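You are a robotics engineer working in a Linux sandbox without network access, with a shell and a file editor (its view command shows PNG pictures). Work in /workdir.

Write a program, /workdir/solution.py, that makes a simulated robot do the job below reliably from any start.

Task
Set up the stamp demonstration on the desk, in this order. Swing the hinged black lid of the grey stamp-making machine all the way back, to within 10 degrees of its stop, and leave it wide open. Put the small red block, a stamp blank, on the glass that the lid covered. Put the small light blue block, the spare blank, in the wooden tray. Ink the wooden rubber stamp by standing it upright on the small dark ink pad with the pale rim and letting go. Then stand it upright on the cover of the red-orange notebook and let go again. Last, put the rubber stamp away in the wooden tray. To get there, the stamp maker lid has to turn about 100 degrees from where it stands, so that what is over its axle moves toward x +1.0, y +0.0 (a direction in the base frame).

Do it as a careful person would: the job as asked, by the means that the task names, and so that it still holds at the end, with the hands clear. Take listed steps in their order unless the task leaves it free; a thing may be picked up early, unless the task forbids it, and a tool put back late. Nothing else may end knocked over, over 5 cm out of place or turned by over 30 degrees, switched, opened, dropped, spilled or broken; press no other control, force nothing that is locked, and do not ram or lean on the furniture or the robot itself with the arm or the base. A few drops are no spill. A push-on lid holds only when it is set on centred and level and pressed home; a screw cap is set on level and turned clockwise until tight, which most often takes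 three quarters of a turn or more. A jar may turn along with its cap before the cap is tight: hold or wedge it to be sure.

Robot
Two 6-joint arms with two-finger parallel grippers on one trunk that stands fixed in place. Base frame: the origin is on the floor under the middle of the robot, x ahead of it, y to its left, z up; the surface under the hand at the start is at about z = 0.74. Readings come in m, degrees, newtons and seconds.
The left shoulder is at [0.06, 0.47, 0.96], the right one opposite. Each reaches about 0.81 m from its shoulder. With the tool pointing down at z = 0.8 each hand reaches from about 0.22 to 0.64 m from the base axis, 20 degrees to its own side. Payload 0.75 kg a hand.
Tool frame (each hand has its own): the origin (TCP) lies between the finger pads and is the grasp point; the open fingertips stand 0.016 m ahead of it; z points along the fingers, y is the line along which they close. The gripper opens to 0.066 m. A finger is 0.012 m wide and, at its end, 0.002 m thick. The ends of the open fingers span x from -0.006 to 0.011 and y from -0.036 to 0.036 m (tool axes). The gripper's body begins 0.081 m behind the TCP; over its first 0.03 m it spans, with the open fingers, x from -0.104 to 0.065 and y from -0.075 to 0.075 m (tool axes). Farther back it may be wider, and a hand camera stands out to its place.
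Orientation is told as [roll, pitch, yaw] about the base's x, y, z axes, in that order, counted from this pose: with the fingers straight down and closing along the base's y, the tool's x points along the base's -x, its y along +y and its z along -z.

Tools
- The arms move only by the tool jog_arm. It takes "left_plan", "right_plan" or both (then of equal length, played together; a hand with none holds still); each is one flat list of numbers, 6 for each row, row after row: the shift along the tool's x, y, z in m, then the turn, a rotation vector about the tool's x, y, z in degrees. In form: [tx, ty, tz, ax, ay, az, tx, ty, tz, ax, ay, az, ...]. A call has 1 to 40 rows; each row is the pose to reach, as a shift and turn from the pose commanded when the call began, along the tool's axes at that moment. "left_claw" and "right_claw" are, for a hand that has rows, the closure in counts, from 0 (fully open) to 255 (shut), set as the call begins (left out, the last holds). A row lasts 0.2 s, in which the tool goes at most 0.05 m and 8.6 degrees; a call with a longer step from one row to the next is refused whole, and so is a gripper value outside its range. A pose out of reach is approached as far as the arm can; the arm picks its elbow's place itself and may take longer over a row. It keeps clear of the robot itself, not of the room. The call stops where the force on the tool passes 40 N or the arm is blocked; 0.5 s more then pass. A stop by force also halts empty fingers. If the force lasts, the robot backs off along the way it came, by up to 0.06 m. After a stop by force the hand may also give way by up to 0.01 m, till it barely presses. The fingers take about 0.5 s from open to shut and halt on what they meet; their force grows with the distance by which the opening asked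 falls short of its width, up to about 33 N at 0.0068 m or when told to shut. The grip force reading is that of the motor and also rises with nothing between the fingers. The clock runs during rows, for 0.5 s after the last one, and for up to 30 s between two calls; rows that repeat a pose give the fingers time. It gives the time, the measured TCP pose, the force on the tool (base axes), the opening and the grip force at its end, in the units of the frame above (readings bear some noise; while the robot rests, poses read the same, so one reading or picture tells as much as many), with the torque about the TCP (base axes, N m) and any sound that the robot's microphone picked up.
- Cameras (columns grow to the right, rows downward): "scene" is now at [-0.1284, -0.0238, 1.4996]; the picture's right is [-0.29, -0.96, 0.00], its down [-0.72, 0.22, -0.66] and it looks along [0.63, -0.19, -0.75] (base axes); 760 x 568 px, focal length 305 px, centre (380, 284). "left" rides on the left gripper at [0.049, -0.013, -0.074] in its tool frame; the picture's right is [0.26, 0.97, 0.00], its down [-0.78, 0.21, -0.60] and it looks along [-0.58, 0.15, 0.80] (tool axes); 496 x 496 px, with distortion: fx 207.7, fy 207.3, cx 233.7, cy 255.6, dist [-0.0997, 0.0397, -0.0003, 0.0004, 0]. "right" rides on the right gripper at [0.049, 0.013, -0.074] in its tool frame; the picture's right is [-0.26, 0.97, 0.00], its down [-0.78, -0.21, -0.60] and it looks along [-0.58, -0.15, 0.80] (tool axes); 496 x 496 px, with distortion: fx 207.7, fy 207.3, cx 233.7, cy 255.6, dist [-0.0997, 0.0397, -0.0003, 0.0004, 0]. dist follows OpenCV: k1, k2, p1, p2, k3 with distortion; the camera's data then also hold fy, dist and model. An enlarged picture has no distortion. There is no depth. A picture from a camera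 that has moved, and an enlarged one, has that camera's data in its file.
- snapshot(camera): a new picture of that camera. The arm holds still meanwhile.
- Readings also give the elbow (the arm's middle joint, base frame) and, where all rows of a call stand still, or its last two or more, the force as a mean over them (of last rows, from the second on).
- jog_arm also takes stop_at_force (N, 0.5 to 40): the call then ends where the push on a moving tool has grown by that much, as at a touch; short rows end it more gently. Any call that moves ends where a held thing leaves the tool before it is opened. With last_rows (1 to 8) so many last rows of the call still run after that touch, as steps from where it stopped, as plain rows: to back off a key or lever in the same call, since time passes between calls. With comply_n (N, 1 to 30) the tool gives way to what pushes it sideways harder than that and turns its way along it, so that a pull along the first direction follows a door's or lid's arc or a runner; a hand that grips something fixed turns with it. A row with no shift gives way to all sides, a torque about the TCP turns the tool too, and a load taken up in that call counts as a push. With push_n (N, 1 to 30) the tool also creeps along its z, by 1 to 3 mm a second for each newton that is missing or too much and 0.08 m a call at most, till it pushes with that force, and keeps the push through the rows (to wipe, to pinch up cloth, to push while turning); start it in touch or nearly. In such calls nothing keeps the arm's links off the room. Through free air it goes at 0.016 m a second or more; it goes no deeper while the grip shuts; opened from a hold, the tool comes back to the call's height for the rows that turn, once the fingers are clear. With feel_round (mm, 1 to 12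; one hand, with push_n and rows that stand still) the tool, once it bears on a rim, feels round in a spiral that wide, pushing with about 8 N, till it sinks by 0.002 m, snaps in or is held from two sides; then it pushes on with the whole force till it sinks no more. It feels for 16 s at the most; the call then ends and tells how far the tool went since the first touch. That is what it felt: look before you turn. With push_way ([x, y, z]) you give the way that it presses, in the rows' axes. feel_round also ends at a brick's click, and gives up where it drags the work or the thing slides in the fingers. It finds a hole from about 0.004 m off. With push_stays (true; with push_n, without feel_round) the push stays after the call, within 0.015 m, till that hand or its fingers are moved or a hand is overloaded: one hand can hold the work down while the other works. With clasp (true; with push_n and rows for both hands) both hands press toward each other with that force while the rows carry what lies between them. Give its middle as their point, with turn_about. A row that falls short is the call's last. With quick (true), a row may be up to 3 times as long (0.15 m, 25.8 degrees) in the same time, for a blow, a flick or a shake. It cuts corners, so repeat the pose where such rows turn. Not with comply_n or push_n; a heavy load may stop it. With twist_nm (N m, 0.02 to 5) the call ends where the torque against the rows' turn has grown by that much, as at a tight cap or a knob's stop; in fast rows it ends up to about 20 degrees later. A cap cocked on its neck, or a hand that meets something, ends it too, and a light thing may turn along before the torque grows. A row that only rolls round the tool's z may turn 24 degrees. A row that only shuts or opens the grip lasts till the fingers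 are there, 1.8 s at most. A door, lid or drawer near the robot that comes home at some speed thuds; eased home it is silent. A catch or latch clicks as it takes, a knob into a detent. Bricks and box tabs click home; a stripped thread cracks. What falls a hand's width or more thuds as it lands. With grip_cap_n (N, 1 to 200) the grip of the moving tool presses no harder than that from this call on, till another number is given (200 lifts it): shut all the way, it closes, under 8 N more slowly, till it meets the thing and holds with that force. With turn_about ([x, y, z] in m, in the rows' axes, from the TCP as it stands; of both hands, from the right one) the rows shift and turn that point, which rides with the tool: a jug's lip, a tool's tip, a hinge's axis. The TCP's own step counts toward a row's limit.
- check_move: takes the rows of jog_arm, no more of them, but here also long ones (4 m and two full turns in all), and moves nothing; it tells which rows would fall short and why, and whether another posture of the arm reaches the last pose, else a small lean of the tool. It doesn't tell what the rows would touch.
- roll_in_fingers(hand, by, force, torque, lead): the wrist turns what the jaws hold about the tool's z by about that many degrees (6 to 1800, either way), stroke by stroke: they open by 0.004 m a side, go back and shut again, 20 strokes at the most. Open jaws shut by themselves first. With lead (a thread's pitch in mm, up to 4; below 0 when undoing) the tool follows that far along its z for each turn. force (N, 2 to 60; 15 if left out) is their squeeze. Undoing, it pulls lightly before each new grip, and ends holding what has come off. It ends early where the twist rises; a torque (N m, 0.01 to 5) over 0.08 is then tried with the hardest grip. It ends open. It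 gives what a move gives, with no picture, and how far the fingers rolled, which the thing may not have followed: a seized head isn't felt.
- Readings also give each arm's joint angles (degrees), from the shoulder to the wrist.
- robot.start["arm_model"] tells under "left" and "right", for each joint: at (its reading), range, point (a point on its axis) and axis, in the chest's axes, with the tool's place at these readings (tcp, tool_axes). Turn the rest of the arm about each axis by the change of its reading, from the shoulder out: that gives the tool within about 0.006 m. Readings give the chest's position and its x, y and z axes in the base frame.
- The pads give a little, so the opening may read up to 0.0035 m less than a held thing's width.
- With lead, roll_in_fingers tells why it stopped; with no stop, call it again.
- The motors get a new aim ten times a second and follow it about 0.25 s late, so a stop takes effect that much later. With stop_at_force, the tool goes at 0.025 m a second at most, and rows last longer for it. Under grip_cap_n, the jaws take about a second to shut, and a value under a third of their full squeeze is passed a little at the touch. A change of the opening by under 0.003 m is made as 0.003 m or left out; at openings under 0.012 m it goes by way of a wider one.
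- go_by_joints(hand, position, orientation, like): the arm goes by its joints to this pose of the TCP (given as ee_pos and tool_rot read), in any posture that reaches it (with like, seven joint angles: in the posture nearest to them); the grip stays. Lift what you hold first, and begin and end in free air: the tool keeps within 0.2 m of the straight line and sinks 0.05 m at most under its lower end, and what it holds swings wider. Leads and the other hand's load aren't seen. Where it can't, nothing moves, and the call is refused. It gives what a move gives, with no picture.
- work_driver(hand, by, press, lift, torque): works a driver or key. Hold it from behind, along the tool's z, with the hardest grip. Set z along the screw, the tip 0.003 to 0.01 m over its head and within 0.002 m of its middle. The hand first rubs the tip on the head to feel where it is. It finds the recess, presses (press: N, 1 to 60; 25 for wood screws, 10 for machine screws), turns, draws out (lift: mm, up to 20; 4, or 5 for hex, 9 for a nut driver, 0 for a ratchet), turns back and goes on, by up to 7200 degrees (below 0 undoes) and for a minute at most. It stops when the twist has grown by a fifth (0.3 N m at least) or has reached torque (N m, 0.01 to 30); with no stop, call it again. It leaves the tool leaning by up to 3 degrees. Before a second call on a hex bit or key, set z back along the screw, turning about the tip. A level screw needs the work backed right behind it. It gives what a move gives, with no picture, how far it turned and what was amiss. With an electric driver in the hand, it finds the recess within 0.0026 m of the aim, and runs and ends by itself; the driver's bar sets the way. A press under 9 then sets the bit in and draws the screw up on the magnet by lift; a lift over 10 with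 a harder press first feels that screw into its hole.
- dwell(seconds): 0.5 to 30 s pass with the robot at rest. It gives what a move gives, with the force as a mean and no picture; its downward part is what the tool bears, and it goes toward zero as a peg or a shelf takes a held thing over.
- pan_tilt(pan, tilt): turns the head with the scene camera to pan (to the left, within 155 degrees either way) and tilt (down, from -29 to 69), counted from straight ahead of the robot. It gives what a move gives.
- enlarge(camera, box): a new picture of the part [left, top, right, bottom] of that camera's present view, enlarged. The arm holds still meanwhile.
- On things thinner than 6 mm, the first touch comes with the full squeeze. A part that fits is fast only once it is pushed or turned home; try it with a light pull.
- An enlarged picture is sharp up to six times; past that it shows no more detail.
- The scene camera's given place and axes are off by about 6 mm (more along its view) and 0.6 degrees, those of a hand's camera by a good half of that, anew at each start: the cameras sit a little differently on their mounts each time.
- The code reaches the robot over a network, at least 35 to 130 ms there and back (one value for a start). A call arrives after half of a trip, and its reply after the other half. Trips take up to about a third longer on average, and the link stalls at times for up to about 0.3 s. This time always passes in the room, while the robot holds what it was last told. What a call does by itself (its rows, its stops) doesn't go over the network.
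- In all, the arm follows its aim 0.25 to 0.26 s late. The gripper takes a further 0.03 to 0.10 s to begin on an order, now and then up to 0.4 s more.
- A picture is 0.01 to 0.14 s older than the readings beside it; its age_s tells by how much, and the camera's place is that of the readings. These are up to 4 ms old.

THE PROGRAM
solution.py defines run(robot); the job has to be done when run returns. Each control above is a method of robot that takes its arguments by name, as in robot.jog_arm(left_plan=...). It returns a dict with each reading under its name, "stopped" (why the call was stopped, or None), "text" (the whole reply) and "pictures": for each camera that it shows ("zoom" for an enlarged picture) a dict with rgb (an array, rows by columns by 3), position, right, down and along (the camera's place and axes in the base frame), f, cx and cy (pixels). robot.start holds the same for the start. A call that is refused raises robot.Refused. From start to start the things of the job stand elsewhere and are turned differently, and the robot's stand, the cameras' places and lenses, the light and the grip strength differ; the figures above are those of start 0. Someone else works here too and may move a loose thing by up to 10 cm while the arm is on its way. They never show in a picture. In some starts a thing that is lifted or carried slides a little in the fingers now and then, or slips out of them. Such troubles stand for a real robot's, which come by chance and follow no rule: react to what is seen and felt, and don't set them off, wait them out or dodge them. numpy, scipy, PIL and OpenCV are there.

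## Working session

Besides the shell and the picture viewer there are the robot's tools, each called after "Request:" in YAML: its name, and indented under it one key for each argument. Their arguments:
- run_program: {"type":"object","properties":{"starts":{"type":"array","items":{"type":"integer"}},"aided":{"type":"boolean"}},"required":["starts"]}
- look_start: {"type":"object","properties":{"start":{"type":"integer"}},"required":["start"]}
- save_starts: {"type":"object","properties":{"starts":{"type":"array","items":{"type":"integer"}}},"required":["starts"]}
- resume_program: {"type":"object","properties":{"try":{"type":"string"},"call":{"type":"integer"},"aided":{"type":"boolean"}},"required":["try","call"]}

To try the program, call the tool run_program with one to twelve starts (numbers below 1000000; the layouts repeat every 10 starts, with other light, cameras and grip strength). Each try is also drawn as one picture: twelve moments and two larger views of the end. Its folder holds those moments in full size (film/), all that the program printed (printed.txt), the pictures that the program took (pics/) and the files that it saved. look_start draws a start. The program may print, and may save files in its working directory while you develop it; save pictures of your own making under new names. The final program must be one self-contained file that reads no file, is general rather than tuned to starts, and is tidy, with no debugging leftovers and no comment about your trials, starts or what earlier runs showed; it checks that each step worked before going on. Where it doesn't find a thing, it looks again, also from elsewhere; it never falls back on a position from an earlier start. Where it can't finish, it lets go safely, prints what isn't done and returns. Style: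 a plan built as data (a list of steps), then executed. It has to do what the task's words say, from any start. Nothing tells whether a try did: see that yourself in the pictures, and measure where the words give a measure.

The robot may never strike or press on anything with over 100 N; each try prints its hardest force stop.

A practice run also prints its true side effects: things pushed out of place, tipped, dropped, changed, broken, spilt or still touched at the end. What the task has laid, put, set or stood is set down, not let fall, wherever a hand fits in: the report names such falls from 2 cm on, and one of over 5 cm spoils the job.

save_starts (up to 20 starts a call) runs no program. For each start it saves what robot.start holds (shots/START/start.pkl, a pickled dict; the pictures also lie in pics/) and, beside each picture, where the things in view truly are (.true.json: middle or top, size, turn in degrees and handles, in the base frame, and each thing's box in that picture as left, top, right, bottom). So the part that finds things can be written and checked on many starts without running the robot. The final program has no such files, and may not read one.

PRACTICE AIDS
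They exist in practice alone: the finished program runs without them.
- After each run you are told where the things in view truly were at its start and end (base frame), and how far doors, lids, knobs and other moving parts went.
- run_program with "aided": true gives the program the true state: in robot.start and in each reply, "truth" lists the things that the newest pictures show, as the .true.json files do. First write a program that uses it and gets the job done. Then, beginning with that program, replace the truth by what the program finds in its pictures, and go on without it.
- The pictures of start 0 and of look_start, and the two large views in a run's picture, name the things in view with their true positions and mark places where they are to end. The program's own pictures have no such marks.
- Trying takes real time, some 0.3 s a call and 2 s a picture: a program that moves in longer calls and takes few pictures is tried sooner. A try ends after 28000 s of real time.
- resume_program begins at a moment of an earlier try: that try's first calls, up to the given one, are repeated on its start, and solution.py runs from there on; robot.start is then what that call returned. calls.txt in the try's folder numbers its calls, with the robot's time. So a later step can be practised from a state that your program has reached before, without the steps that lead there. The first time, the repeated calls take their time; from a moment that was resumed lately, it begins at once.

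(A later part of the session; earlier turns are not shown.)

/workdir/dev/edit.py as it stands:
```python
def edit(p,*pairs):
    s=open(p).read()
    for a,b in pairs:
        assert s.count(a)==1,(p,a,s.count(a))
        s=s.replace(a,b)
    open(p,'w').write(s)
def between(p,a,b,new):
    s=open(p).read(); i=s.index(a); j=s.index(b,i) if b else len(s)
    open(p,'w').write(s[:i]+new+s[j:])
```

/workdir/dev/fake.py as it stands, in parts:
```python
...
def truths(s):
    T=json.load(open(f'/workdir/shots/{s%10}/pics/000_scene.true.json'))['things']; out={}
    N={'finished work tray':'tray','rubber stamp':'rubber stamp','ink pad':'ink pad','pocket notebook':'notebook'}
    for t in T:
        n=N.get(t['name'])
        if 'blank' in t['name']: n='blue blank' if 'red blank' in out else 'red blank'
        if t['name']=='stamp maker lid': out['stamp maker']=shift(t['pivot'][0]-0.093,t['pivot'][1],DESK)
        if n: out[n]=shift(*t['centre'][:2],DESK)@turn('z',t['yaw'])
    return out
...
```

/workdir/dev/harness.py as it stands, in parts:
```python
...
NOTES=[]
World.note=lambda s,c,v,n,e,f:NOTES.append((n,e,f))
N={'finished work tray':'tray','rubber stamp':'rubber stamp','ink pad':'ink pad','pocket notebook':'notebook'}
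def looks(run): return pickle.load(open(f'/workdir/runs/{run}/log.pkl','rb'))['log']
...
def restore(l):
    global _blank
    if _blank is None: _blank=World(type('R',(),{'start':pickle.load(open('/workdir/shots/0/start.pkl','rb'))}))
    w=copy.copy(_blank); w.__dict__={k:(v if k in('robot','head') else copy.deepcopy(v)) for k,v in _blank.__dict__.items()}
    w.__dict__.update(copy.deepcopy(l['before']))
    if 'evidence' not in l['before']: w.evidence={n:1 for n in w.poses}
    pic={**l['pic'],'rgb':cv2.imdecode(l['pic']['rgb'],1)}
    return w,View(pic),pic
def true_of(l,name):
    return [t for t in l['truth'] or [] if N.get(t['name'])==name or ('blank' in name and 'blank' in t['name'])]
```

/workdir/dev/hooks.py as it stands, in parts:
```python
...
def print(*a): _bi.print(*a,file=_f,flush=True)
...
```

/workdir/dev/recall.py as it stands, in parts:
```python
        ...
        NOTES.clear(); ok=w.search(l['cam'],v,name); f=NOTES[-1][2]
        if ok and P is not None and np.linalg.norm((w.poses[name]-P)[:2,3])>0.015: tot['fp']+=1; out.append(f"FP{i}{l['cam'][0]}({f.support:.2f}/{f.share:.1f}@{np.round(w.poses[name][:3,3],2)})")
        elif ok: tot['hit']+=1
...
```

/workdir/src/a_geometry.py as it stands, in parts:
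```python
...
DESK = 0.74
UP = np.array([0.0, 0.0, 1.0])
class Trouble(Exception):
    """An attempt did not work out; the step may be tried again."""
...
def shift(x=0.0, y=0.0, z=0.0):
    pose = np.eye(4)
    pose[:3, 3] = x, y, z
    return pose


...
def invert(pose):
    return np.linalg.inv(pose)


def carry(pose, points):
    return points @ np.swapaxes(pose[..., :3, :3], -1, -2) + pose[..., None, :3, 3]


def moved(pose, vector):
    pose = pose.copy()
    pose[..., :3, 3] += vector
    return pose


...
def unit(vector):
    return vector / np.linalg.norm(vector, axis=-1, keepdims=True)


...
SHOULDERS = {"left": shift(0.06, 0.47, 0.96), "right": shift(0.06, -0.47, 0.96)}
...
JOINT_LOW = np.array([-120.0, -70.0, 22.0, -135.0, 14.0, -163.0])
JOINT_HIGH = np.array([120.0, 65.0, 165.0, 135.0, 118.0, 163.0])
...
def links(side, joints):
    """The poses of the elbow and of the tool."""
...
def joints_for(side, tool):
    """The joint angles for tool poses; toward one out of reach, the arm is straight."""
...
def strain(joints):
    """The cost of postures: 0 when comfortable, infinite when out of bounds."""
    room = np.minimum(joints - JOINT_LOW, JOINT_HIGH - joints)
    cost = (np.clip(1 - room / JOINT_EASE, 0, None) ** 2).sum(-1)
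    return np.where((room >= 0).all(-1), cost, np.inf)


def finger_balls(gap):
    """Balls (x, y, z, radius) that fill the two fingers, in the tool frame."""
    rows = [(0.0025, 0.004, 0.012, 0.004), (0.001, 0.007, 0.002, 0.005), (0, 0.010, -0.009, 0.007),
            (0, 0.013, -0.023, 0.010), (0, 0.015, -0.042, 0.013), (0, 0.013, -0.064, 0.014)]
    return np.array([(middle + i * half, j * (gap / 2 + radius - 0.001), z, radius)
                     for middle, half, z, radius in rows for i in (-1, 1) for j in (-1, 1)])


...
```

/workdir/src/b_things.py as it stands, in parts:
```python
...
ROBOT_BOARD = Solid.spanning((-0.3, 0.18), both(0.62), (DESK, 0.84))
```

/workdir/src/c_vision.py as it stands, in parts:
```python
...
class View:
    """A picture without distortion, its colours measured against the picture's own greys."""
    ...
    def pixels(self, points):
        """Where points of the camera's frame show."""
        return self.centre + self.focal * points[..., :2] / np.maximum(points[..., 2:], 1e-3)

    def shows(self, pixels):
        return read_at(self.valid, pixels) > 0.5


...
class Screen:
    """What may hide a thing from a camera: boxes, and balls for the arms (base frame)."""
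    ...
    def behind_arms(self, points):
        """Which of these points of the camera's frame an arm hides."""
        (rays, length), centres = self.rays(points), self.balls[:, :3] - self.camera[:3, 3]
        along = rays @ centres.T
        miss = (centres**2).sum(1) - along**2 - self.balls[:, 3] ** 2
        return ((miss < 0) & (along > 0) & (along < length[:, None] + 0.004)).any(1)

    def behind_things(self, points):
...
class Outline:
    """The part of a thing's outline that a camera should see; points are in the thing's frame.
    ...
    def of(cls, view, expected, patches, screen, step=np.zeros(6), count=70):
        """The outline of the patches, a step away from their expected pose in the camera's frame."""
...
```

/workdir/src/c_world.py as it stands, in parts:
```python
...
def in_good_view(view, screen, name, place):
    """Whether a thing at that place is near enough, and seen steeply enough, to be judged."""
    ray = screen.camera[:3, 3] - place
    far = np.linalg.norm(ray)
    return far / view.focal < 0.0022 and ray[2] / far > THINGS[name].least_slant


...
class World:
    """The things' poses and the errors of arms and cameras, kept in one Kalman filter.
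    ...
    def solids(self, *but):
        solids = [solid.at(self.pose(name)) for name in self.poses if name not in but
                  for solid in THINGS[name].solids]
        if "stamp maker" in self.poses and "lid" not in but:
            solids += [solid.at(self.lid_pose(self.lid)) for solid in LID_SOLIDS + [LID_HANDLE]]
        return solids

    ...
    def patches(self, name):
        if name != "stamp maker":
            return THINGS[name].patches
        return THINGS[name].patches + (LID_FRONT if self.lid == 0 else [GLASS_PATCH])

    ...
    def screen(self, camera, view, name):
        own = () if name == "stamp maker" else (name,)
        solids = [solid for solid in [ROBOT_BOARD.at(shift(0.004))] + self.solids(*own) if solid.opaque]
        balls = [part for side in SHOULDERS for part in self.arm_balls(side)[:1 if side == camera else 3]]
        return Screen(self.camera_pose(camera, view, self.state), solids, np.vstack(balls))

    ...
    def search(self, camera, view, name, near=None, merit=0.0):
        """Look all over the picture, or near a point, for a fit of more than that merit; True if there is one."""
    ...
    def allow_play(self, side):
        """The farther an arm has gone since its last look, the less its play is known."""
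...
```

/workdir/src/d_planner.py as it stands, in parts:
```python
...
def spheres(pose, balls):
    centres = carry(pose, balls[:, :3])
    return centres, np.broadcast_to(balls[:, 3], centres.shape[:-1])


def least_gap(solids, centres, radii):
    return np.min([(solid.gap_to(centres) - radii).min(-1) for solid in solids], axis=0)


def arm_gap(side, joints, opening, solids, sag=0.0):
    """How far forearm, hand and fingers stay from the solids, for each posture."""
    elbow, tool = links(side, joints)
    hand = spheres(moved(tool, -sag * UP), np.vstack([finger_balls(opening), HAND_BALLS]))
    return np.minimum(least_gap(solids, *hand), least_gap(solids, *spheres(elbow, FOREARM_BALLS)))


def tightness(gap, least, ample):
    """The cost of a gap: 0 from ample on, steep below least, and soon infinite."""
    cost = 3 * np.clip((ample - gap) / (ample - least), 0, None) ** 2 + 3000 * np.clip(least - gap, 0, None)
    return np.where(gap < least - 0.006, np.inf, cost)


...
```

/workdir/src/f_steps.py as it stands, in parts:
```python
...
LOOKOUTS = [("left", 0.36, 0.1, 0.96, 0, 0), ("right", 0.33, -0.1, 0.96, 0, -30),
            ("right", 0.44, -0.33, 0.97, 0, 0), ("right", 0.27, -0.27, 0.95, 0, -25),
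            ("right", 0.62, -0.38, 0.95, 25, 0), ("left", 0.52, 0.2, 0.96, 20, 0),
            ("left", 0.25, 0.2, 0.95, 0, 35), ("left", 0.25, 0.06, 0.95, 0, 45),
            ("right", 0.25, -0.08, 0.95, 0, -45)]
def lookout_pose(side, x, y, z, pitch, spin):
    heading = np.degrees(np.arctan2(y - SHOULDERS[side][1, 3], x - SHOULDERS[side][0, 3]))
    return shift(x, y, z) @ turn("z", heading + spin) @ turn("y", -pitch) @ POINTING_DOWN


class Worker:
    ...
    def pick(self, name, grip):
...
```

```bash
cd /workdir && cat > tmp/e4.py <<'EOF'
import sys; sys.path.insert(0,'/workdir/dev')
from edit import *
between('src/d_planner.py','def route(side, start','@dataclass\nclass Site','''def vias(side, joints):
    """Postures with the hand higher up, or drawn in toward the shoulder as well."""
    tool = links(side, joints)[1]
    inward = unit((SHOULDERS[side] - tool)[:3, 3] * (1, 1, 0))
    tools = [moved(tool, lift * UP + draw * inward)
             for lift in (0, 0.03, 0.06, 0.1, 0.15, 0.22, 0.32) for draw in (0, 0.08, 0.16, 0.24)]
    postures = np.tile(joints, (len(tools), 1))
    postures[:, 1:3] = joints_for(side, np.array(tools))[:, 1:3]
    postures[:, 4] -= (postures - joints)[:, 1:3].sum(1) * np.cos(np.radians(joints[3]))
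    return np.clip(postures, np.minimum(JOINT_LOW + 3, joints), np.maximum(JOINT_HIGH - 3, joints))


def route(side, start, goal, opening, solids, load=None):
    """Postures from start to goal that keep clear of the solids; a load is carried low."""
    def gaps(joints):
        gap = arm_gap(side, joints, opening, solids, sag=0.012)
        if load is not None:
            tool = moved(links(side, joints)[1], -0.012 * UP)
            gap = np.minimum(gap, least_gap(solids, *spheres(tool, load)))
        return gap

    ways = np.array([[start, *middle, goal] for middle in itertools.product(vias(side, start), vias(side, goal))])
    efforts = np.linalg.norm(np.diff(ways, axis=1)[..., :3], axis=-1).sum(1) / 60
    if load is not None:
        efforts += 10 * links(side, ways)[1][..., 2, 3].max(1)
    ends = links(side, np.array([start, goal]))[1][:, None, :3, 3]
    end_gaps = gaps(np.array([start, goal]))[:, None] - 0.003
    best_cost, best = np.inf, None
    for effort, knots in zip(np.sort(efforts), ways[np.argsort(efforts)]):
        if effort >= best_cost:
            break
        path = np.vstack([np.linspace(a, b, int(np.abs(b - a).max() / 2.5) + 2)[1:]
                          for a, b in zip(knots, knots[1:])])
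        from_ends = np.linalg.norm(links(side, path)[1][:, :3, 3] - ends, axis=-1)
        tight = tightness(gaps(path), np.minimum(0.008, (end_gaps + 0.3 * from_ends).min(0)), 0.03)
        cost = effort + 4 * tight.mean() + tight.max()
        if cost < best_cost:
            best_cost, best = cost, path
    if best is None:
        raise Trouble(f"no clear way for the {side} arm")
    return best


''')
EOF
python3 tmp/e4.py && python3 dev/routes.py 0 1 2 3 4 5 6 7 8 9
```

```text
0 red z0.91 h14 g3.0 n82 | blu z0.89 h15 g3.0 n43 | blu z0.82 h8 g3.4 n25 | rub z0.81 h7 g4.0 n33 | rub z0.80 h6 g4.0 n33 | rub z0.89 h15 g3.2 n28
1 red z0.93 h19 g3.7 n72 | blu z0.89 h15 g2.5 n34 | blu z0.83 h9 g3.4 n61 | rub z0.81 h7 g4.2 n45 | rub z0.81 h7 g2.0 n21 | rub z0.80 h6 g2.5 n41 | rub z0.89 h15 g2.9 n57
2 red z0.93 h19 g3.5 n109 | blu z0.93 h19 g3.2 n46 | blu z0.83 h8 g3.4 n24 | rub z0.81 h7 g3.1 n57 | rub z0.80 h6 g3.0 n62 | rub z0.90 h15 g2.9 n72
3 red z0.91 h15 g2.3 n39 | blu z0.89 h15 g3.5 n38 | blu z0.82 h8 g3.4 n47 | rub z0.82 h8 g1.9 n57 | rub z0.80 h6 g1.8 n27 | rub z0.89 h15 g2.2 n88
4 red z0.91 h15 g3.3 n80 | blu z0.93 h19 g2.9 n41 | blu z0.83 h8 g3.3 n26 | rub z0.81 h7 g4.0 n41 | rub z0.80 h6 g4.0 n17 | rub z0.91 h16 g3.2 n57
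5 red z0.91 h14 g2.5 n25 | blu z0.89 h15 g4.0 n43 | blu z0.83 h8 g3.4 n14 | rub z0.85 h11 g2.6 n44 | rub z0.80 h6 g2.6 n19 | rub z0.89 h14 g3.6 n32
6 red z0.91 h15 g4.1 n60 | blu z0.89 h15 g4.0 n45 | blu z0.83 h8 g3.4 n14 | rub z0.81 h7 g3.3 n44 | rub z0.81 h7 g3.3 n26 | rub z0.80 h6 g4.0 n25 | rub z0.83 h8 g3.4 n36
7 red z0.91 h15 g4.1 n61 | blu z0.84 h10 g3.0 n42 | blu z0.82 h8 g3.4 n19 | rub z0.83 h9 g3.0 n63 | rub z0.83 h8 g4.4 n45 | rub z0.90 h16 g3.2 n31
8 red z0.93 h19 g2.2 n91 | blu z0.89 h15 g4.0 n44 | blu z0.82 h8 g3.4 n39 | rub z0.81 h7 g3.6 n36 | rub z0.80 h6 g4.0 n29 | rub z0.89 h14 g3.2 n29
9 red z0.91 h17 g2.0 n124 | blu z0.93 h19 g3.6 n45 | blu z0.83 h8 g2.8 n18 | rub z0.84 h10 g3.6 n74 | rub z0.80 h6 g4.0 n25 | rub z0.90 h15 g3.4 n37
time 19.26032853126526 mean h 0.11255704156130165
```

```bash
cd /workdir && cat > dev/cover.py <<'EOF'
import sys; sys.path.insert(0,'/workdir/dev')
from fake import *
st=pickle.load(open('/workdir/shots/0/start.pkl','rb'))
w=World(type('R',(),{'start':st})); views={s:View(st['pictures'][s]) for s in SHOULDERS}
xs=np.arange(0.21,0.80,0.03); ys=np.arange(0.33,-0.50,-0.03)
P=np.array([[x,y,DESK+0.02] for x in xs for y in ys]); ring=np.array([[0.03*np.cos(a),0.03*np.sin(a),0] for a in np.arange(6)*np.pi/3]+[[0,0,0]])
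def seen(lo,machine,gap=0.066):
    side=lo[0]; tool=lookout_pose(*lo); cam=tool@w.mounts[side]
    f=finger_balls(gap); f=np.vstack([f,f*(0,1,1,1)])+(0,0,0,0.002)
    w.poses={'stamp maker':shift(*machine,DESK)}; w.lid=0
    sc=Screen(cam,[ROBOT_BOARD]+[s for s in w.solids() if s.opaque],np.c_[carry(tool,f[:,:3]),f[:,3]])
    pts=carry(invert(cam),(P[:,None]+ring).reshape(-1,3)); v=views[side]
    ok=(pts[:,2]>0.02)&v.shows(v.pixels(pts))&~sc.behind_arms(pts)&~sc.behind_things(pts)
    ray=cam[:3,3]-P; far=np.linalg.norm(ray,axis=1)
    return (ok.reshape(len(P),-1).mean(1)>0.8)&(far/v.focal<0.0019)&(ray[:,2]/far>0.58)
def feasible(lo):
    j=joints_for(lo[0],lookout_pose(*lo)); g=1
    if strain(j)>0.5: return False
    for m in ((0.57,-0.13),(0.52,-0.08),(0.57,-0.08)):
        for lid in (0,100):
            w.poses={'stamp maker':shift(*m,DESK)}; w.lid=lid; g=min(g,arm_gap(lo[0],j,0.066,[ROBOT_BOARD]+w.solids()))
    return g>0.05
def show(los,m=(0.57,-0.1),gap=0.066):
    c=np.sum([seen(l,m,gap) for l in los],0).reshape(len(xs),len(ys))
    for x,row in list(zip(xs,c))[::-1]: print('%.2f'%x,''.join(str(min(k,9)) if k else '.' for k in row))
    print('     y from 0.33 to -0.48')
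if __name__=='__main__':
    print([feasible(l) for l in LOOKOUTS]); show(LOOKOUTS); show(LOOKOUTS[:3])
    m=(0.57,-0.1)
    want=~((abs(P[:,0]-m[0])<0.15)&(abs(P[:,1]-m[1])<0.14))&(np.minimum(np.hypot(P[:,0]-0.06,P[:,1]+0.47),np.hypot(P[:,0]-0.06,P[:,1]-0.47))<0.72)
    C=[(s,round(x,2),round(y,2),z,p,sp) for s in SHOULDERS for x in np.arange(0.25,0.7,0.05) for y in np.arange(-0.45,0.36,0.08) for z in (0.96,1.02) for p in (0,20,35) for sp in (-90,-45,0,45,90)]
    C=[c for c in C if feasible(c)]; S=np.array([seen(c,m) for c in C]); print(len(C))
    got=np.sum([seen(l,m) for l in LOOKOUTS[:3]],0); pick=[]
    for k in range(7):
        gain=(S*(want*np.where(got==0,1,np.where(got==1,0.25,0)))).sum(1); i=gain.argmax(); got=got+S[i]; pick.append(C[i]); print(C[i],gain[i],(want&(got==0)).sum())
    show(LOOKOUTS[:3]+pick[:6])
EOF
python3 dev/cover.py
```

```text
[np.True_, np.True_, np.True_, np.True_, np.True_, np.True_, np.True_, np.True_, np.True_]
0.78 ...................111111111
0.75 ....11...........11111111111
0.72 111111111.........1111111111
0.69 1111111111.........111111111
0.66 1111111111.........112221111
0.63 111111111..........222221111
0.60 1111111111.........111121111
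0.57 1112211111.........111111...
0.54 1222221112.........111111111
0.51 1122221112.........122111111
0.48 1112233333.........222111111
0.45 .1122222353.......1233211111
0.42 .112222232344433333333211111
0.39 .112222232333233233333321112
0.36 .123222322233233323344331222
0.33 1222333322342222334444421111
0.30 2222234333332222233333321111
0.27 2222224433343333333332211111
0.24 1222233455565544432222111111
0.21 112223333555644333222211111.
     y from 0.33 to -0.48
0.78 ............................
0.75 ............................
0.72 ............................
0.69 ............................
0.66 .....................111....
0.63 ...................11111....
0.60 ...................11111....
0.57 ...11..............111111...
0.54 .11111...1.........111111111
0.51 111111...1..........11111111
0.48 1111111111.........111111111
0.45 .1111111111........122211111
0.42 .111111111122222222222211111
0.39 .111111111111122222222221111
0.36 ...1111111111122222222221111
0.33 ....11111122111122222221....
0.30 .....122222211111111111.....
0.27 ......222222211111111.......
0.24 .......12222221111..........
0.21 .........222211.............
     y from 0.33 to -0.48
2284
('left', np.float64(0.5), np.float64(0.27), 0.96, 20, -45) 68.0 121
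('right', np.float64(0.5), np.float64(-0.37), 0.96, 0, 90) 52.75 81
('left', np.float64(0.3), np.float64(0.11), 0.96, 0, 45) 40.5 47
('right', np.float64(0.3), np.float64(-0.37), 0.96, 0, 0) 32.5 21
('right', np.float64(0.55), np.float64(-0.37), 0.96, 35, 0) 21.25 7
('left', np.float64(0.55), np.float64(0.27), 0.96, 0, -90) 17.5 4
('left', np.float64(0.4), np.float64(0.19), 0.96, 0, -90) 10.0 1
0.78 .111111...............1111..
0.75 2222111............112222111
0.72 2222211...........1122222211
0.69 2222221............122222221
0.66 22222211...........113332221
0.63 222222111..........223332221
0.60 2222222221.........233332221
0.57 2223322222.........233333221
0.54 2333332223.........222222221
0.51 2333343333.........133333321
0.48 2333344433.........333333221
0.45 12322344431.......1344433221
0.42 1222233342122222233333433321
0.39 2311333332111122232233343332
0.36 2212333333211122222223343332
0.33 2211233332331111222233332221
0.30 1211123343332222211222222221
0.27 1111113333333223222221122211
0.24 1111111233333322221111122111
0.21 .11111111333321.111111111111
     y from 0.33 to -0.48
```

```bash
cd /workdir && cat > dev/recall2.py <<'EOF'
import sys; sys.path.insert(0,'/workdir/dev')
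from harness import *
# usage: name step lost(0/1) cams run[:a-b]...
name=sys.argv[1]; step=int(sys.argv[2]); lost=int(sys.argv[3]); cams=sys.argv[4]; tot=dict(hit=0,miss=0,fp=0,stance=0,na=0); t0=time.time()
H={'rubber stamp':0.037,'red blank':0.019,'blue blank':0.019}.get(name,0)
for run in sys.argv[5:]:
    run,_,rng=run.partition(':'); L=looks(run); out=[]
    a,b=map(int,(rng or '0-120').split('-'))
    for i,l in list(enumerate(L))[a:b+1]:
        if (i-a)%step or l['cam'][0] not in cams: continue
        w,v,pic=restore(l)
        if name in w.holder: continue
        if l['cam']!='scene': w.allow_play(l['cam'])
        ts=true_of(l,name); P=w.poses.pop(name,None); sc=w.screen(l['cam'],v,name); share=0
        if not ts and not H:
            ts=next((true_of(k,name) for k in L[i::-1]+L[i:] if true_of(k,name)),[])
        if P is not None and ts and min(np.linalg.norm(t['centre']-(P@shift(z=H))[:3,3]) for t in ts)<0.02 and in_good_view(v,sc,name,P[:3,3]):
            share=Outline.of(v,invert(sc.camera)@P,w.patches(name),sc).share
        w.lost.pop(name,None)
        if lost: w.lost[name]=np.zeros(3)
        NOTES.clear(); ok=w.search(l['cam'],v,name); f=NOTES[-1][2]; tag=f"{i}{l['cam'][0]}"
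        if ok:
            Q=w.poses[name]; c=(Q@shift(z=H))[:3,3]; t=min(ts,key=lambda t:np.linalg.norm(t['centre']-c)) if ts else None
            tilt=np.degrees(np.arccos(np.clip(Q[2,2],-1,1))); info=f"({f.support:.2f}/{f.share:.1f}/m{f.merit:.2f}"
            if t is None or np.linalg.norm((t['centre']-c)[:2])>0.02: tot['fp']+=1; out.append(f"FP{tag}{info}@{np.round(c,2)})")
            elif abs(tilt-t['tilt'])>30 or t['tilt']<20 and abs((np.degrees(np.arctan2(Q[1,0],Q[0,0]))-t['yaw']+90)%180-90)>15: tot['stance']+=1; out.append(f"ST{tag}{info} {tilt:.0f}v{t['tilt']})")
            else: tot['hit']+=1; out+= [f'ok{tag}{info})']*bool(rng)
        elif share>0.75: tot['miss']+=1; out.append(f"miss{tag}")
        else: tot['na']+=1; out+=[f'no{tag}']*bool(rng)
    if out: print(run,' '.join(out))
print(name,tot,'%.0fs'%(time.time()-t0))
EOF
export OMP_NUM_THREADS=1 OPENBLAS_NUM_THREADS=1
(python3 dev/recall2.py "red blank" 1 1 slr 011_start231:22-35 012_start303:48-64 012_start307:26-42 012_start302:26-47 > tmp/r1.txt; python3 dev/recall2.py "ink pad" 1 0 slr 012_start303:0-7 >> tmp/r1.txt) &
(python3 dev/recall2.py "blue blank" 1 1 slr 011_start223:0-7 011_start223:29-37 012_start308:50-57 012_start302:79-92 012_start300:44-50 > tmp/r2.txt; python3 dev/recall2.py "rubber stamp" 1 1 slr 012_start300:69-70 >> tmp/r2.txt) ; wait; cat tmp/r1.txt tmp/r2.txt
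```

```text
011_start231 ok22s(0.93/1.0/m0.92) ok23s(0.96/1.0/m0.95) ok24s(0.96/1.0/m0.95) no25r ok26r(0.99/1.0/m0.98) ok27r(0.98/1.0/m0.98) ok28s(0.98/0.7/m0.85) ok29s(0.97/0.9/m0.95) ok30s(0.99/1.0/m0.98) ok31r(1.00/1.0/m0.98) ok32r(1.00/1.0/m0.98) ok33r(1.00/1.0/m0.99) ok34r(0.99/1.0/m0.98) ok35r(0.92/1.0/m0.92)
012_start303 ok48s(0.97/1.0/m0.96) ok49s(0.98/1.0/m0.97) ok50s(0.96/1.0/m0.94) ok51r(0.98/1.0/m0.97) ok52r(0.99/0.8/m0.91) ok53s(1.00/1.0/m0.99) ok54s(0.99/1.0/m0.99) no55s no56s no57s no58s no59l ok60r(0.92/1.0/m0.91) ok61r(0.99/1.0/m0.97) ok62r(1.00/1.0/m0.98) no63r no64l
012_start307 no26s ok27s(0.96/1.0/m0.96) ok28s(0.97/1.0/m0.96) no29r no30r ok31s(0.99/1.0/m0.99) no32s no33s no34s no35s no36s no37l no38r ok39r(0.75/0.9/m0.71) ok40r(0.99/1.0/m0.98) no41r no42l
012_start302 ok26s(0.87/1.0/m0.86) ok27s(0.95/1.0/m0.94) ok28r(0.99/1.0/m0.98) ok29r(0.99/1.0/m0.98) miss30r miss31r ok34s(0.92/0.9/m0.90) ok35s(0.95/1.0/m0.94) ok36r(0.99/1.0/m0.98) ok37r(1.00/1.0/m0.99) ok38r(1.00/1.0/m0.99) ok39r(1.00/1.0/m0.99) ok42s(0.91/0.9/m0.87) ok43s(0.96/1.0/m0.95) ok44r(0.99/1.0/m0.98) ST45r(1.00/1.0/m0.98 180v90) ok46r(0.99/1.0/m0.99) ok47r(1.00/1.0/m0.99)
red blank {'hit': 43, 'miss': 2, 'fp': 0, 'stance': 1, 'na': 20} 22s
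012_start303 no0s no1s ST2s(0.79/0.4/m0.59 0v0) ok3s(0.91/0.4/m0.71) no4s no5l no6r no7r
ink pad {'hit': 1, 'miss': 0, 'fp': 0, 'stance': 1, 'na': 6} 7s
011_start223 ST0s(0.93/1.0/m0.92 176v0) no1s ok2s(1.00/0.4/m0.74) no3s ST4s(0.87/1.0/m0.86 176v0) no5l FP6r(0.76/1.0/m0.75@[ 0.26 -0.07  0.76]) ok7r(0.98/1.0/m0.97)
011_start223 ST29s(0.98/0.7/m0.87 178v0) ST30s(0.89/1.0/m0.88 176v0) ok31r(1.00/0.9/m0.98) ok32r(0.96/1.0/m0.95) ST33s(0.96/0.7/m0.85 176v0) ok34r(0.99/1.0/m0.99) ok35r(0.99/1.0/m0.98) ok36r(0.99/1.0/m0.99) ok37r(1.00/1.0/m0.99)
012_start308 ST50s(0.81/1.0/m0.80 85v0) ST51s(0.77/1.0/m0.77 86v0) ST52s(0.85/1.0/m0.84 85v0) ST53l(0.93/1.0/m0.92 86v0) ok54l(0.93/1.0/m0.92) ok55l(0.92/1.0/m0.91) ok56l(0.97/1.0/m0.96) ok57l(0.94/1.0/m0.93)
012_start302 no79s no80s no81s no82l ok83l(0.85/1.0/m0.83) miss84s miss85s miss86s ok87l(0.93/0.8/m0.87) ok88l(0.99/1.0/m0.98) ok89l(0.99/1.0/m0.98) ok90l(1.00/1.0/m0.99) ok91l(0.95/1.0/m0.94)
012_start300 ok44s(0.98/1.0/m0.97) ok45s(0.88/1.0/m0.88) ok46l(0.99/0.7/m0.86) ok47s(0.99/0.9/m0.94) ST48s(0.91/1.0/m0.91 85v0) ok49l(0.99/1.0/m0.98) ok50l(0.99/1.0/m0.98)
blue blank {'hit': 24, 'miss': 3, 'fp': 1, 'stance': 10, 'na': 7} 35s
012_start300 no69s ok70s(0.84/0.8/m0.76)
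rubber stamp {'hit': 1, 'miss': 0, 'fp': 0, 'stance': 0, 'na': 1} 2s
```

```bash
cd /workdir && cat > dev/padstat.py <<'EOF'
import sys,re,glob,ast
import numpy as np
for f in sys.argv[1:]:
    T=open(f+'/log.txt').read().split('\n'); out=[]
    for title,sup in (('on the ink pad','ink pad'),('on the notebook','notebook')):
        try: k=next(i for i,l in enumerate(T) if l.startswith('done: put the rubber stamp '+title))
        except StopIteration: continue
        r=max(i for i in range(k) if T[i].startswith('RELEASE'))
        def last(name,upto):
            l=next(l for l in T[upto::-1] if l.strip().startswith(name+': true'))
            m=re.search(r'true (\[.*?\]) yaw (\S+) tilt (\S+) foot (\S+)',l); return np.array(ast.literal_eval(m[1])),float(m[2]),float(m[3]),float(m[4])
        s=last('rubber stamp',k); p=last(sup,k); a=np.radians(p[1]); d=s[0]-p[0]
        downs=' '.join(l.split()[1]+'/'+l.split()[3] for l in T[r-22:r] if l.strip().startswith('down'))
        if sup=='ink pad': out.append(f"{T[r][15:]:12} foot {s[3]} tilt {s[2]} off {1000*(d[0]*np.cos(a)+d[1]*np.sin(a)):.0f},{1000*(-d[0]*np.sin(a)+d[1]*np.cos(a)):.0f} yaw {(s[1]-p[1]+90)%180-90:.0f} [{downs}]")
        else: out.append(f"{T[r][15:]} foot {s[3]} [{downs}]")
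    print(f[-12:],' || '.join(out))
EOF
python3 dev/padstat.py runs/011_start*
```

```text
011_start116 h1/1 t1      foot 0.755 tilt 0.0 off -1,-0 yaw 0 [0.1/1.0] || h-0/-1 t1 foot 0.748 [4.1/0.1 0.4/-0.3]
011_start220 h3/1 t1      foot 0.755 tilt 0.0 off -1,3 yaw 0 [0.5/1.5] || h1/2 t2 foot 0.748 [3.1/1.7 0.2/1.6]
011_start221 h-1/2 t1     foot 0.755 tilt 0.0 off 3,-2 yaw 0 [0.8/2.7 0.3/2.4] || h1/1 t0 foot 0.748 [2.7/1.1 0.3/0.8]
011_start222 h3/2 t0      foot 0.755 tilt 0.0 off -1,3 yaw 0 [2.8/2.8 0.2/2.5 0.1/2.4] || h1/2 t0 foot 0.748 [2.1/1.9 0.5/1.4]
011_start223 h5/-1 t5     foot 0.755 tilt 0.0 off -0,4 yaw 0 [1.9/-0.3 0.5/-0.8] || h3/-3 t0 foot 0.748 [4.4/-0.5 1.3/-1.8]
011_start224 h2/2 t2      foot 0.755 tilt 0.0 off -1,-1 yaw 0 [1.1/2.3 0.4/1.9] || h2/3 t2 foot 0.748 [0.3/2.7 0.4/2.3]
011_start225 h-0/3 t4     foot 0.755 tilt 0.0 off 0,2 yaw 0 [3.0/3.4 0.2/3.2 0.6/2.6] || h2/2 t0 foot 0.748 [0.7/2.2 0.1/2.1]
011_start226 h1/-0 t1     foot 0.755 tilt 0.0 off -5,-1 yaw 1 [4.0/0.3 1.1/-0.8] || h1/0 t0 foot 0.748 [2.5/0.4 0.8/-0.4]
011_start227 h4/2 t0      foot 0.755 tilt 0.0 off -0,-3 yaw 0 [0.4/2.9 0.8/2.2] || h2/0 t1 foot 0.748 [4.0/0.2 0.3/-0.1]
011_start228 h1/-0 t2     foot 0.755 tilt 0.0 off 3,-1 yaw 0 [0.7/-1.0] || h1/-3 t1 foot 0.748 [4.1/0.0 1.8/-1.8 0.8/-2.6]
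011_start229 h1/4 t1      foot 0.755 tilt 0.0 off 4,-1 yaw 0 [0.8/4.2 0.1/4.1 0.1/3.9] || h1/2 t2 foot 0.748 [2.7/2.4 0.1/2.2 0.1/2.1]
011_start231 h2/3 t0      foot 0.755 tilt 0.0 off 5,-3 yaw 1 [1.3/2.8 0.3/2.5] || h0/1 t1 foot 0.748 [3.2/3.5 1.5/2.0 0.5/1.6]
```

```bash
cd /workdir; ls; wc -l src/*; cat dev/build.sh
```

```text
dev
pics
runs
shots
solution.py
src
start0
tmp
  147 src/a_geometry.py
  197 src/b_things.py
  329 src/c_vision.py
  403 src/c_world.py
  271 src/d_planner.py
  113 src/e_motion.py
  354 src/f_steps.py
 1814 total
#!/bin/bash
cd /workdir
F="src/a_geometry.py src/b_things.py src/c_vision.py src/c_world.py src/d_planner.py src/e_motion.py src/f_steps.py"
if [ "$1" = final ]; then cat $F | grep -v '# DEV$' > solution.py
elif [ "$1" = drops ]; then (cat $F dev/hooks.py; echo "DROPS_MAX,DROPS_P=$2,$3"; cat dev/drops.py) > solution.py
else cat $F dev/hooks.py > solution.py; fi
python3 -m py_compile solution.py && rm -rf __pycache__ && wc -l solution.py
```

```bash
cd /workdir; cat src/a_geometry.py src/b_things.py
```

```text
"""Sets up the stamp demonstration on the desk.

The job is the list of steps in PLAN.  Things are found by fitting their outlines to the
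pictures; the same fits calibrate the arms and the cameras.  Poses are 4 x 4 matrices in the
base frame, lengths are in metres and angles in degrees unless a name says otherwise.
"""
import contextlib
import itertools
from dataclasses import dataclass

import cv2
import numpy as np
from scipy.spatial.transform import Rotation

DESK = 0.74
UP = np.array([0.0, 0.0, 1.0])


class Trouble(Exception):
    """An attempt did not work out; the step may be tried again."""


# ----------------------------------------------------------------------------- poses

def shift(x=0.0, y=0.0, z=0.0):
    pose = np.eye(4)
    pose[:3, 3] = x, y, z
    return pose


def turn(axis, degrees):
    """Turn about "x", "y" or "z"; an array of angles gives an array of poses."""
    angle = np.radians(degrees)
    i, j = {"x": (1, 2), "y": (2, 0), "z": (0, 1)}[axis]
    pose = np.tile(np.eye(4), np.shape(angle) + (1, 1))
    pose[..., i, i] = pose[..., j, j] = np.cos(angle)
    pose[..., j, i] = np.sin(angle)
    pose[..., i, j] = -np.sin(angle)
    return pose


def nudge(step):
    """The pose for a shift and a rotation vector (radians), six numbers in all."""
    pose = shift(*step[:3])
    pose[:3, :3] = cv2.Rodrigues(np.array(step[3:], float))[0]
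    return pose


def step_between(start, end):
    """The inverse of nudge: the step from one pose to another, in the axes of the first."""
    pose = invert(start) @ end
    return np.r_[pose[:3, 3], Rotation.from_matrix(pose[:3, :3]).as_rotvec()]


def invert(pose):
    return np.linalg.inv(pose)


def carry(pose, points):
    return points @ np.swapaxes(pose[..., :3, :3], -1, -2) + pose[..., None, :3, 3]


def moved(pose, vector):
    pose = pose.copy()
    pose[..., :3, 3] += vector
    return pose


def distance(a, b):
    return float(np.linalg.norm(a[:3, 3] - b[:3, 3]))


def unit(vector):
    return vector / np.linalg.norm(vector, axis=-1, keepdims=True)


def line(start, end, pace, swing=6.0):
    """Poses along the straight way to end, at most pace and swing apart."""
    step = step_between(start, end)
    count = max(np.linalg.norm(step[:3]) / pace, np.degrees(np.linalg.norm(step[3:])) / swing)
    count = max(1, int(np.ceil(count)))
    return [start @ nudge(step * i / count) for i in range(1, count + 1)]


POINTING_DOWN = turn("y", 180)


# ----------------------------------------------------------------------------- the robot's build

SHOULDERS = {"left": shift(0.06, 0.47, 0.96), "right": shift(0.06, -0.47, 0.96)}
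OTHER = {"left": "right", "right": "left"}
UPPER_ARM, FOREARM, HAND_LENGTH, ELBOW_KINK = 0.3059, 0.3, 0.1998, 11.31
FULL_GAP = 0.066

# The joints stay within these bounds, which keep the elbow bent and the wrist off its
# singular line, and cost more the nearer they come to them.
JOINT_LOW = np.array([-120.0, -70.0, 22.0, -135.0, 14.0, -163.0])
JOINT_HIGH = np.array([120.0, 65.0, 165.0, 135.0, 118.0, 163.0])
JOINT_EASE = np.array([10.0, 12.0, 22.0, 50.0, 20.0, 25.0])


def links(side, joints):
    """The poses of the elbow and of the tool."""
    q = np.moveaxis(np.asarray(joints, float), -1, 0)
    upper = SHOULDERS[side] @ turn("z", q[0]) @ turn("y", q[1] + ELBOW_KINK)
    elbow = upper @ shift(z=UPPER_ARM) @ turn("y", q[2] - ELBOW_KINK - 90)
    wrist = elbow @ shift(FOREARM) @ turn("x", q[3]) @ turn("y", q[4]) @ turn("x", q[5])
    return elbow, wrist @ turn("y", 90) @ shift(z=HAND_LENGTH)


def joints_for(side, tool):
    """The joint angles for tool poses; toward one out of reach, the arm is straight."""
    reach = tool[..., :3, 3] - HAND_LENGTH * tool[..., :3, 2] - SHOULDERS[side][:3, 3]
    far = np.linalg.norm(reach, axis=-1)
    rise = np.arccos(np.clip((UPPER_ARM**2 + far**2 - FOREARM**2) / (2 * UPPER_ARM * far), -1, 1))
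    bend = np.arccos(np.clip((far**2 - UPPER_ARM**2 - FOREARM**2) / (2 * UPPER_ARM * FOREARM), -1, 1))
    waist = np.degrees(np.arctan2(reach[..., 1], reach[..., 0]))
    shoulder = 90 - ELBOW_KINK - np.degrees(np.arcsin(reach[..., 2] / far) + rise)
    elbow = ELBOW_KINK + np.degrees(bend)
    w = turn("y", 90 - shoulder - elbow) @ turn("z", -waist) @ tool @ turn("y", -90)
    wrist = np.degrees([np.arctan2(w[..., 1, 0], -w[..., 2, 0]),
                        np.arccos(np.clip(w[..., 0, 0], -1, 1)),
                        np.arctan2(w[..., 0, 1], w[..., 0, 2])])
    return np.stack([waist, shoulder, elbow, *wrist], -1)


def strain(joints):
    """The cost of postures: 0 when comfortable, infinite when out of bounds."""
    room = np.minimum(joints - JOINT_LOW, JOINT_HIGH - joints)
    cost = (np.clip(1 - room / JOINT_EASE, 0, None) ** 2).sum(-1)
    return np.where((room >= 0).all(-1), cost, np.inf)


def finger_balls(gap):
    """Balls (x, y, z, radius) that fill the two fingers, in the tool frame."""
    rows = [(0.0025, 0.004, 0.012, 0.004), (0.001, 0.007, 0.002, 0.005), (0, 0.010, -0.009, 0.007),
            (0, 0.013, -0.023, 0.010), (0, 0.015, -0.042, 0.013), (0, 0.013, -0.064, 0.014)]
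    return np.array([(middle + i * half, j * (gap / 2 + radius - 0.001), z, radius)
                     for middle, half, z, radius in rows for i in (-1, 1) for j in (-1, 1)])


HAND_BALLS = np.array(
    [(x, y, -0.096, 0.017) for x in (-0.016, 0.016) for y in (-0.061, -0.037, -0.012, 0.012, 0.037, 0.061)]
    + [(0.049, y, -0.076, 0.017) for y in (-0.013, 0.013)]
    + [(-0.088, 0, -0.122, 0.032), (-0.045, 0, -0.125, 0.028), (0, 0, -0.135, 0.032),
       (0, 0, -0.17, 0.036), (0, 0, -0.2, 0.036)])
FOREARM_BALLS = np.array([(x, 0, 0, 0.04) for x in np.linspace(0.05, 0.26, 5)])


# ----------------------------------------------------------------------------- the things

@dataclass
class Solid:
    """A box that the arms keep clear of; one that is not opaque is just a margin."""
    pose: np.ndarray
    half: np.ndarray
    opaque: bool = True

    @classmethod
    def spanning(cls, xs, ys, zs, opaque=True):
        low, high = np.transpose([xs, ys, zs])
        return cls(shift(*(low + high) / 2), (high - low) / 2, opaque)

    def at(self, pose):
        return Solid(pose @ self.pose, self.half, self.opaque)

    def gap_to(self, points):
        out = np.abs((points - self.pose[:3, 3]) @ self.pose[:3, :3]) - self.half
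        return np.linalg.norm(np.maximum(out, 0), axis=-1) + np.minimum(out.max(-1), 0)

    def corners(self):
        return carry(self.pose, box_points(*np.c_[-self.half, self.half]))


def box_points(xs, ys, zs, rounding=0.0):
    """Points whose hull is a box, with rounded edges if asked."""
    low, high = np.transpose([xs, ys, zs])
    signs = np.array(list(itertools.product((-1, 1), repeat=3)))
    bulges = unit(np.array(list(itertools.product((0.0, 1.0), repeat=3))[1:]))
    reach = (high - low) / 2 - rounding + rounding * bulges
    return np.unique(((low + high) / 2 + signs[:, None] * reach).reshape(-1, 3), axis=0)


def lathe_points(*profile):
    """Points whose hull is the solid turned from (radius, height) pairs."""
    angles = np.radians(np.arange(0, 360, 22.5))
    return np.array([(r * np.cos(a), r * np.sin(a), z) for r, z in profile for a in angles])


def both(half):
    return -half, half


@dataclass
class Patch:
    """A piece of a thing that shows in one colour: a union of convex hulls.

    A flat one shows only to the side that it faces.  A sole is a hull of another colour under it.
    """
    colour: str
    hulls: list
    facing: tuple = None
    sole: np.ndarray = None


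@dataclass
class Thing:
    """A thing's build, in a frame whose origin is the middle of its foot."""
    patches: list
    solids: list
    symmetry: int = 180
    least_slant: float = 0.25
    coloured: bool = True

    def rests(self):
        """The poses in which it can lie on a level top, the upright one first."""
        return [np.eye(4)]

    def rest_near(self, pose):
        return max(self.rests(), key=lambda rest: rest[2, :3] @ pose[2, :3])

    def corners(self, pose):
        return carry(pose, np.vstack([solid.corners() for solid in self.solids]))


class Portable(Thing):
    """A thing that is carried, and may therefore fall."""
    tumbles = ()

    def rests(self):
        rests = [np.eye(4)]
        for tumble in self.tumbles:
            corners = self.corners(tumble)
            middle = (corners.min(0) + corners.max(0)) / 2
            rests.append(moved(tumble, -np.r_[middle[:2], corners[:, 2].min()]))
        return rests


class Blank(Portable):
    tumbles = turn("x", 90), turn("x", 180), turn("y", 90)
    width, release = 0.034, 0.052
    balls = np.array([(x, y, z, 0.008) for x in (-0.024, -0.008, 0.008, 0.024)
                      for y in both(0.01) for z in (0.008, 0.03)])

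    def __init__(self, colour):
        super().__init__([Patch(colour, [box_points(both(0.031), both(0.017), (0.008, 0.038), 0.005)],
                                sole=box_points(both(0.0295), both(0.0155), (0, 0.008)))],
                         [Solid.spanning(both(0.031), both(0.017), (0, 0.038))])

    def grasps(self, pose):
        """(tool pose in the blank's frame, cost): across its narrow sides, leaning if need be."""
        rest = self.rest_near(pose)
        height = self.corners(rest)[:, 2].max() - 0.013
        return [(invert(rest) @ shift(z=height + abs(lean) * 1.5e-4) @ turn("z", flip + skew) @ turn("x", lean)
                 @ turn("y", pitch) @ POINTING_DOWN,
                 (pitch / 60) ** 2 + (lean / 15) ** 2 + (skew / 14) ** 2)
                for flip in (0, 180) for pitch in range(-50, 51, 10)
                for lean in (0, -8, 8, -16, 16, -24, 24) for skew in (0, -10, 10)]

    def stance(self, pose):
        """The rest in which it is set down: a block may stay on the face on which it lay."""
        return self.rest_near(pose)


class Stamp(Portable):
    tumbles = turn("x", 93), turn("y", 90), turn("y", 112)
    width, release = 0.026, FULL_GAP
    balls = np.array([(x, y, 0.009, 0.009) for x in (-0.024, -0.008, 0.008, 0.024) for y in both(0.009)]
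                     + [(0, 0, 0.06, 0.015)])

    def __init__(self):
        super().__init__(
            [Patch("brown", [box_points(both(0.032), both(0.017), (0.004, 0.022), 0.003),
                             lathe_points((0.007, 0.022), (0.008, 0.045)),
                             lathe_points((0.008, 0.045), (0.015, 0.06), (0.011, 0.074))],
                   sole=box_points(both(0.03), both(0.015), (0, 0.004)))],
            [Solid.spanning(both(0.032), both(0.017), (0, 0.022)),
             Solid.spanning(both(0.013), both(0.013), (0.022, 0.074))])

    def grasps(self, pose):
        """(tool pose in the stamp's frame, cost): on its knob, from any side; well above the desk."""
        knob = moved(shift(z=0.058), pose[2, :3] * (0.006 if pose[2, 2] < 0.5 else 0))
        return [(knob @ turn("z", around) @ turn("y", pitch) @ POINTING_DOWN, (pitch / 50) ** 2)
                for around in range(0, 360, 15) for pitch in range(-110, 111, 10)]

    def stance(self, pose):
        return np.eye(4)


# The stamp maker's front faces its own -x.  The lid is given in the machine's frame when shut.
HINGE = shift(0.093, 0, 0.15)
LID_STOP = 100.0
LID_BAR = shift(-0.085, 0, 0.129)
LID_INSIDE = shift(0.0, 0, 0.143)
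GLASS = shift(0.009, 0, 0.092)
LID_SOLIDS = [Solid.spanning((-0.057, 0.093), both(0.07), (0.143, 0.15)),
              Solid.spanning((-0.057, -0.052), both(0.07), (0.092, 0.15)),
              Solid.spanning((-0.057, 0.093), (-0.07, -0.065), (0.092, 0.15)),
              Solid.spanning((-0.057, 0.093), (0.065, 0.07), (0.092, 0.15))]
LID_HANDLE = Solid.spanning((-0.091, -0.057), both(0.042), (0.123, 0.135), opaque=False)
LID_PATCHES = [Patch("darker", [box_points((-0.057, 0.093), both(0.07), (0.092, 0.15))]),
               Patch("darker", [box_points((-0.057, 0.093), both(0.07), (0.092, 0.092))], (0, 0, -1))]
LID_FRONT = [Patch("darker", [box_points((-0.057, -0.057), both(0.07), (0.092, 0.15))], (-1, 0, 0))]
GLASS_HALF = np.array([0.049, 0.0545])
GLASS_PATCH = Patch("lighter", [carry(GLASS, box_points(*map(both, GLASS_HALF), (0, 0)))], (0, 0, 1))
TRAY_INSIDE, TRAY_FLOOR = np.array([0.094, 0.0415]), 0.005
PAD, PAD_TOP = np.array([0.0425, 0.03]), 0.015
COVER, COVER_TOP = np.array([0.045, 0.07]), 0.008

THINGS = {
    "stamp maker": Thing(
        [Patch("yellow", [box_points((-0.098, -0.082), (-0.101, -0.075), (0.091, 0.098), 0.001)]),
         Patch("lighter", [box_points((0.004, 0.054), (0.076, 0.107), (0.0905, 0.0905))], (0, 0, 1)),
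         Patch("lighter", [box_points((-0.12, -0.12), (-0.011, 0.099), (0.0195, 0.032))], (-1, 0, 0)),
         Patch("darker", [box_points((-0.12, -0.12), (-0.0935, -0.0277), (0.047, 0.072))], (-1, 0, 0))],
        [Solid.spanning(both(0.12), both(0.11), (0, 0.09)),
         Solid.spanning((0.093, 0.11), both(0.07), (0.09, 0.15)),
         Solid.spanning((-0.102, -0.078), (-0.105, -0.071), (0.09, 0.104), opaque=False),
         Solid.spanning((0.0, 0.05), (0.078, 0.106), (0.09, 0.13), opaque=False)],
        symmetry=360),
    "red blank": Blank("red"),
    "blue blank": Blank("blue"),
    "rubber stamp": Stamp(),
    "tray": Thing(
        [Patch("tan", [box_points(both(0.1), both(0.0475), (0, 0.025), 0.002)])],
        [Solid.spanning(both(0.1), ys, (0, 0.025)) for ys in ((-0.0475, -0.0415), (0.0415, 0.0475))]
        + [Solid.spanning(xs, both(0.0475), (0, 0.025)) for xs in ((-0.1, -0.094), (0.094, 0.1))]),
    "ink pad": Thing(
        [Patch(colour, [box_points(both(0.0385), both(0.026), (PAD_TOP, PAD_TOP))], (0, 0, 1))
         for colour in ("darker", "rimmed")],
        [Solid.spanning(both(0.0425), both(0.03), (0, PAD_TOP))],
        least_slant=0.55, coloured=False),
    "notebook": Thing(
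        [Patch("orange", [box_points(both(COVER[0]), both(COVER[1]), (0.007, COVER_TOP))])],
        [Solid.spanning(both(COVER[0]), both(COVER[1]), (0, COVER_TOP))]),
}
SURE_FIRST = ["notebook", "tray", "stamp maker", "red blank", "rubber stamp", "blue blank", "ink pad"]
TOPS = [("stamp maker", GLASS, GLASS_HALF),
        ("stamp maker", shift(z=0.09), np.array([0.12, 0.11])),
        ("ink pad", shift(z=PAD_TOP), PAD),
        ("notebook", shift(z=COVER_TOP), COVER),
        ("tray", shift(z=TRAY_FLOOR), TRAY_INSIDE)]
DESK_SOLID = Solid.spanning((0.0, 1.5), (-1.0, 1.5), (DESK - 0.1, DESK))
ROBOT_BOARD = Solid.spanning((-0.3, 0.18), both(0.62), (DESK, 0.84))
```

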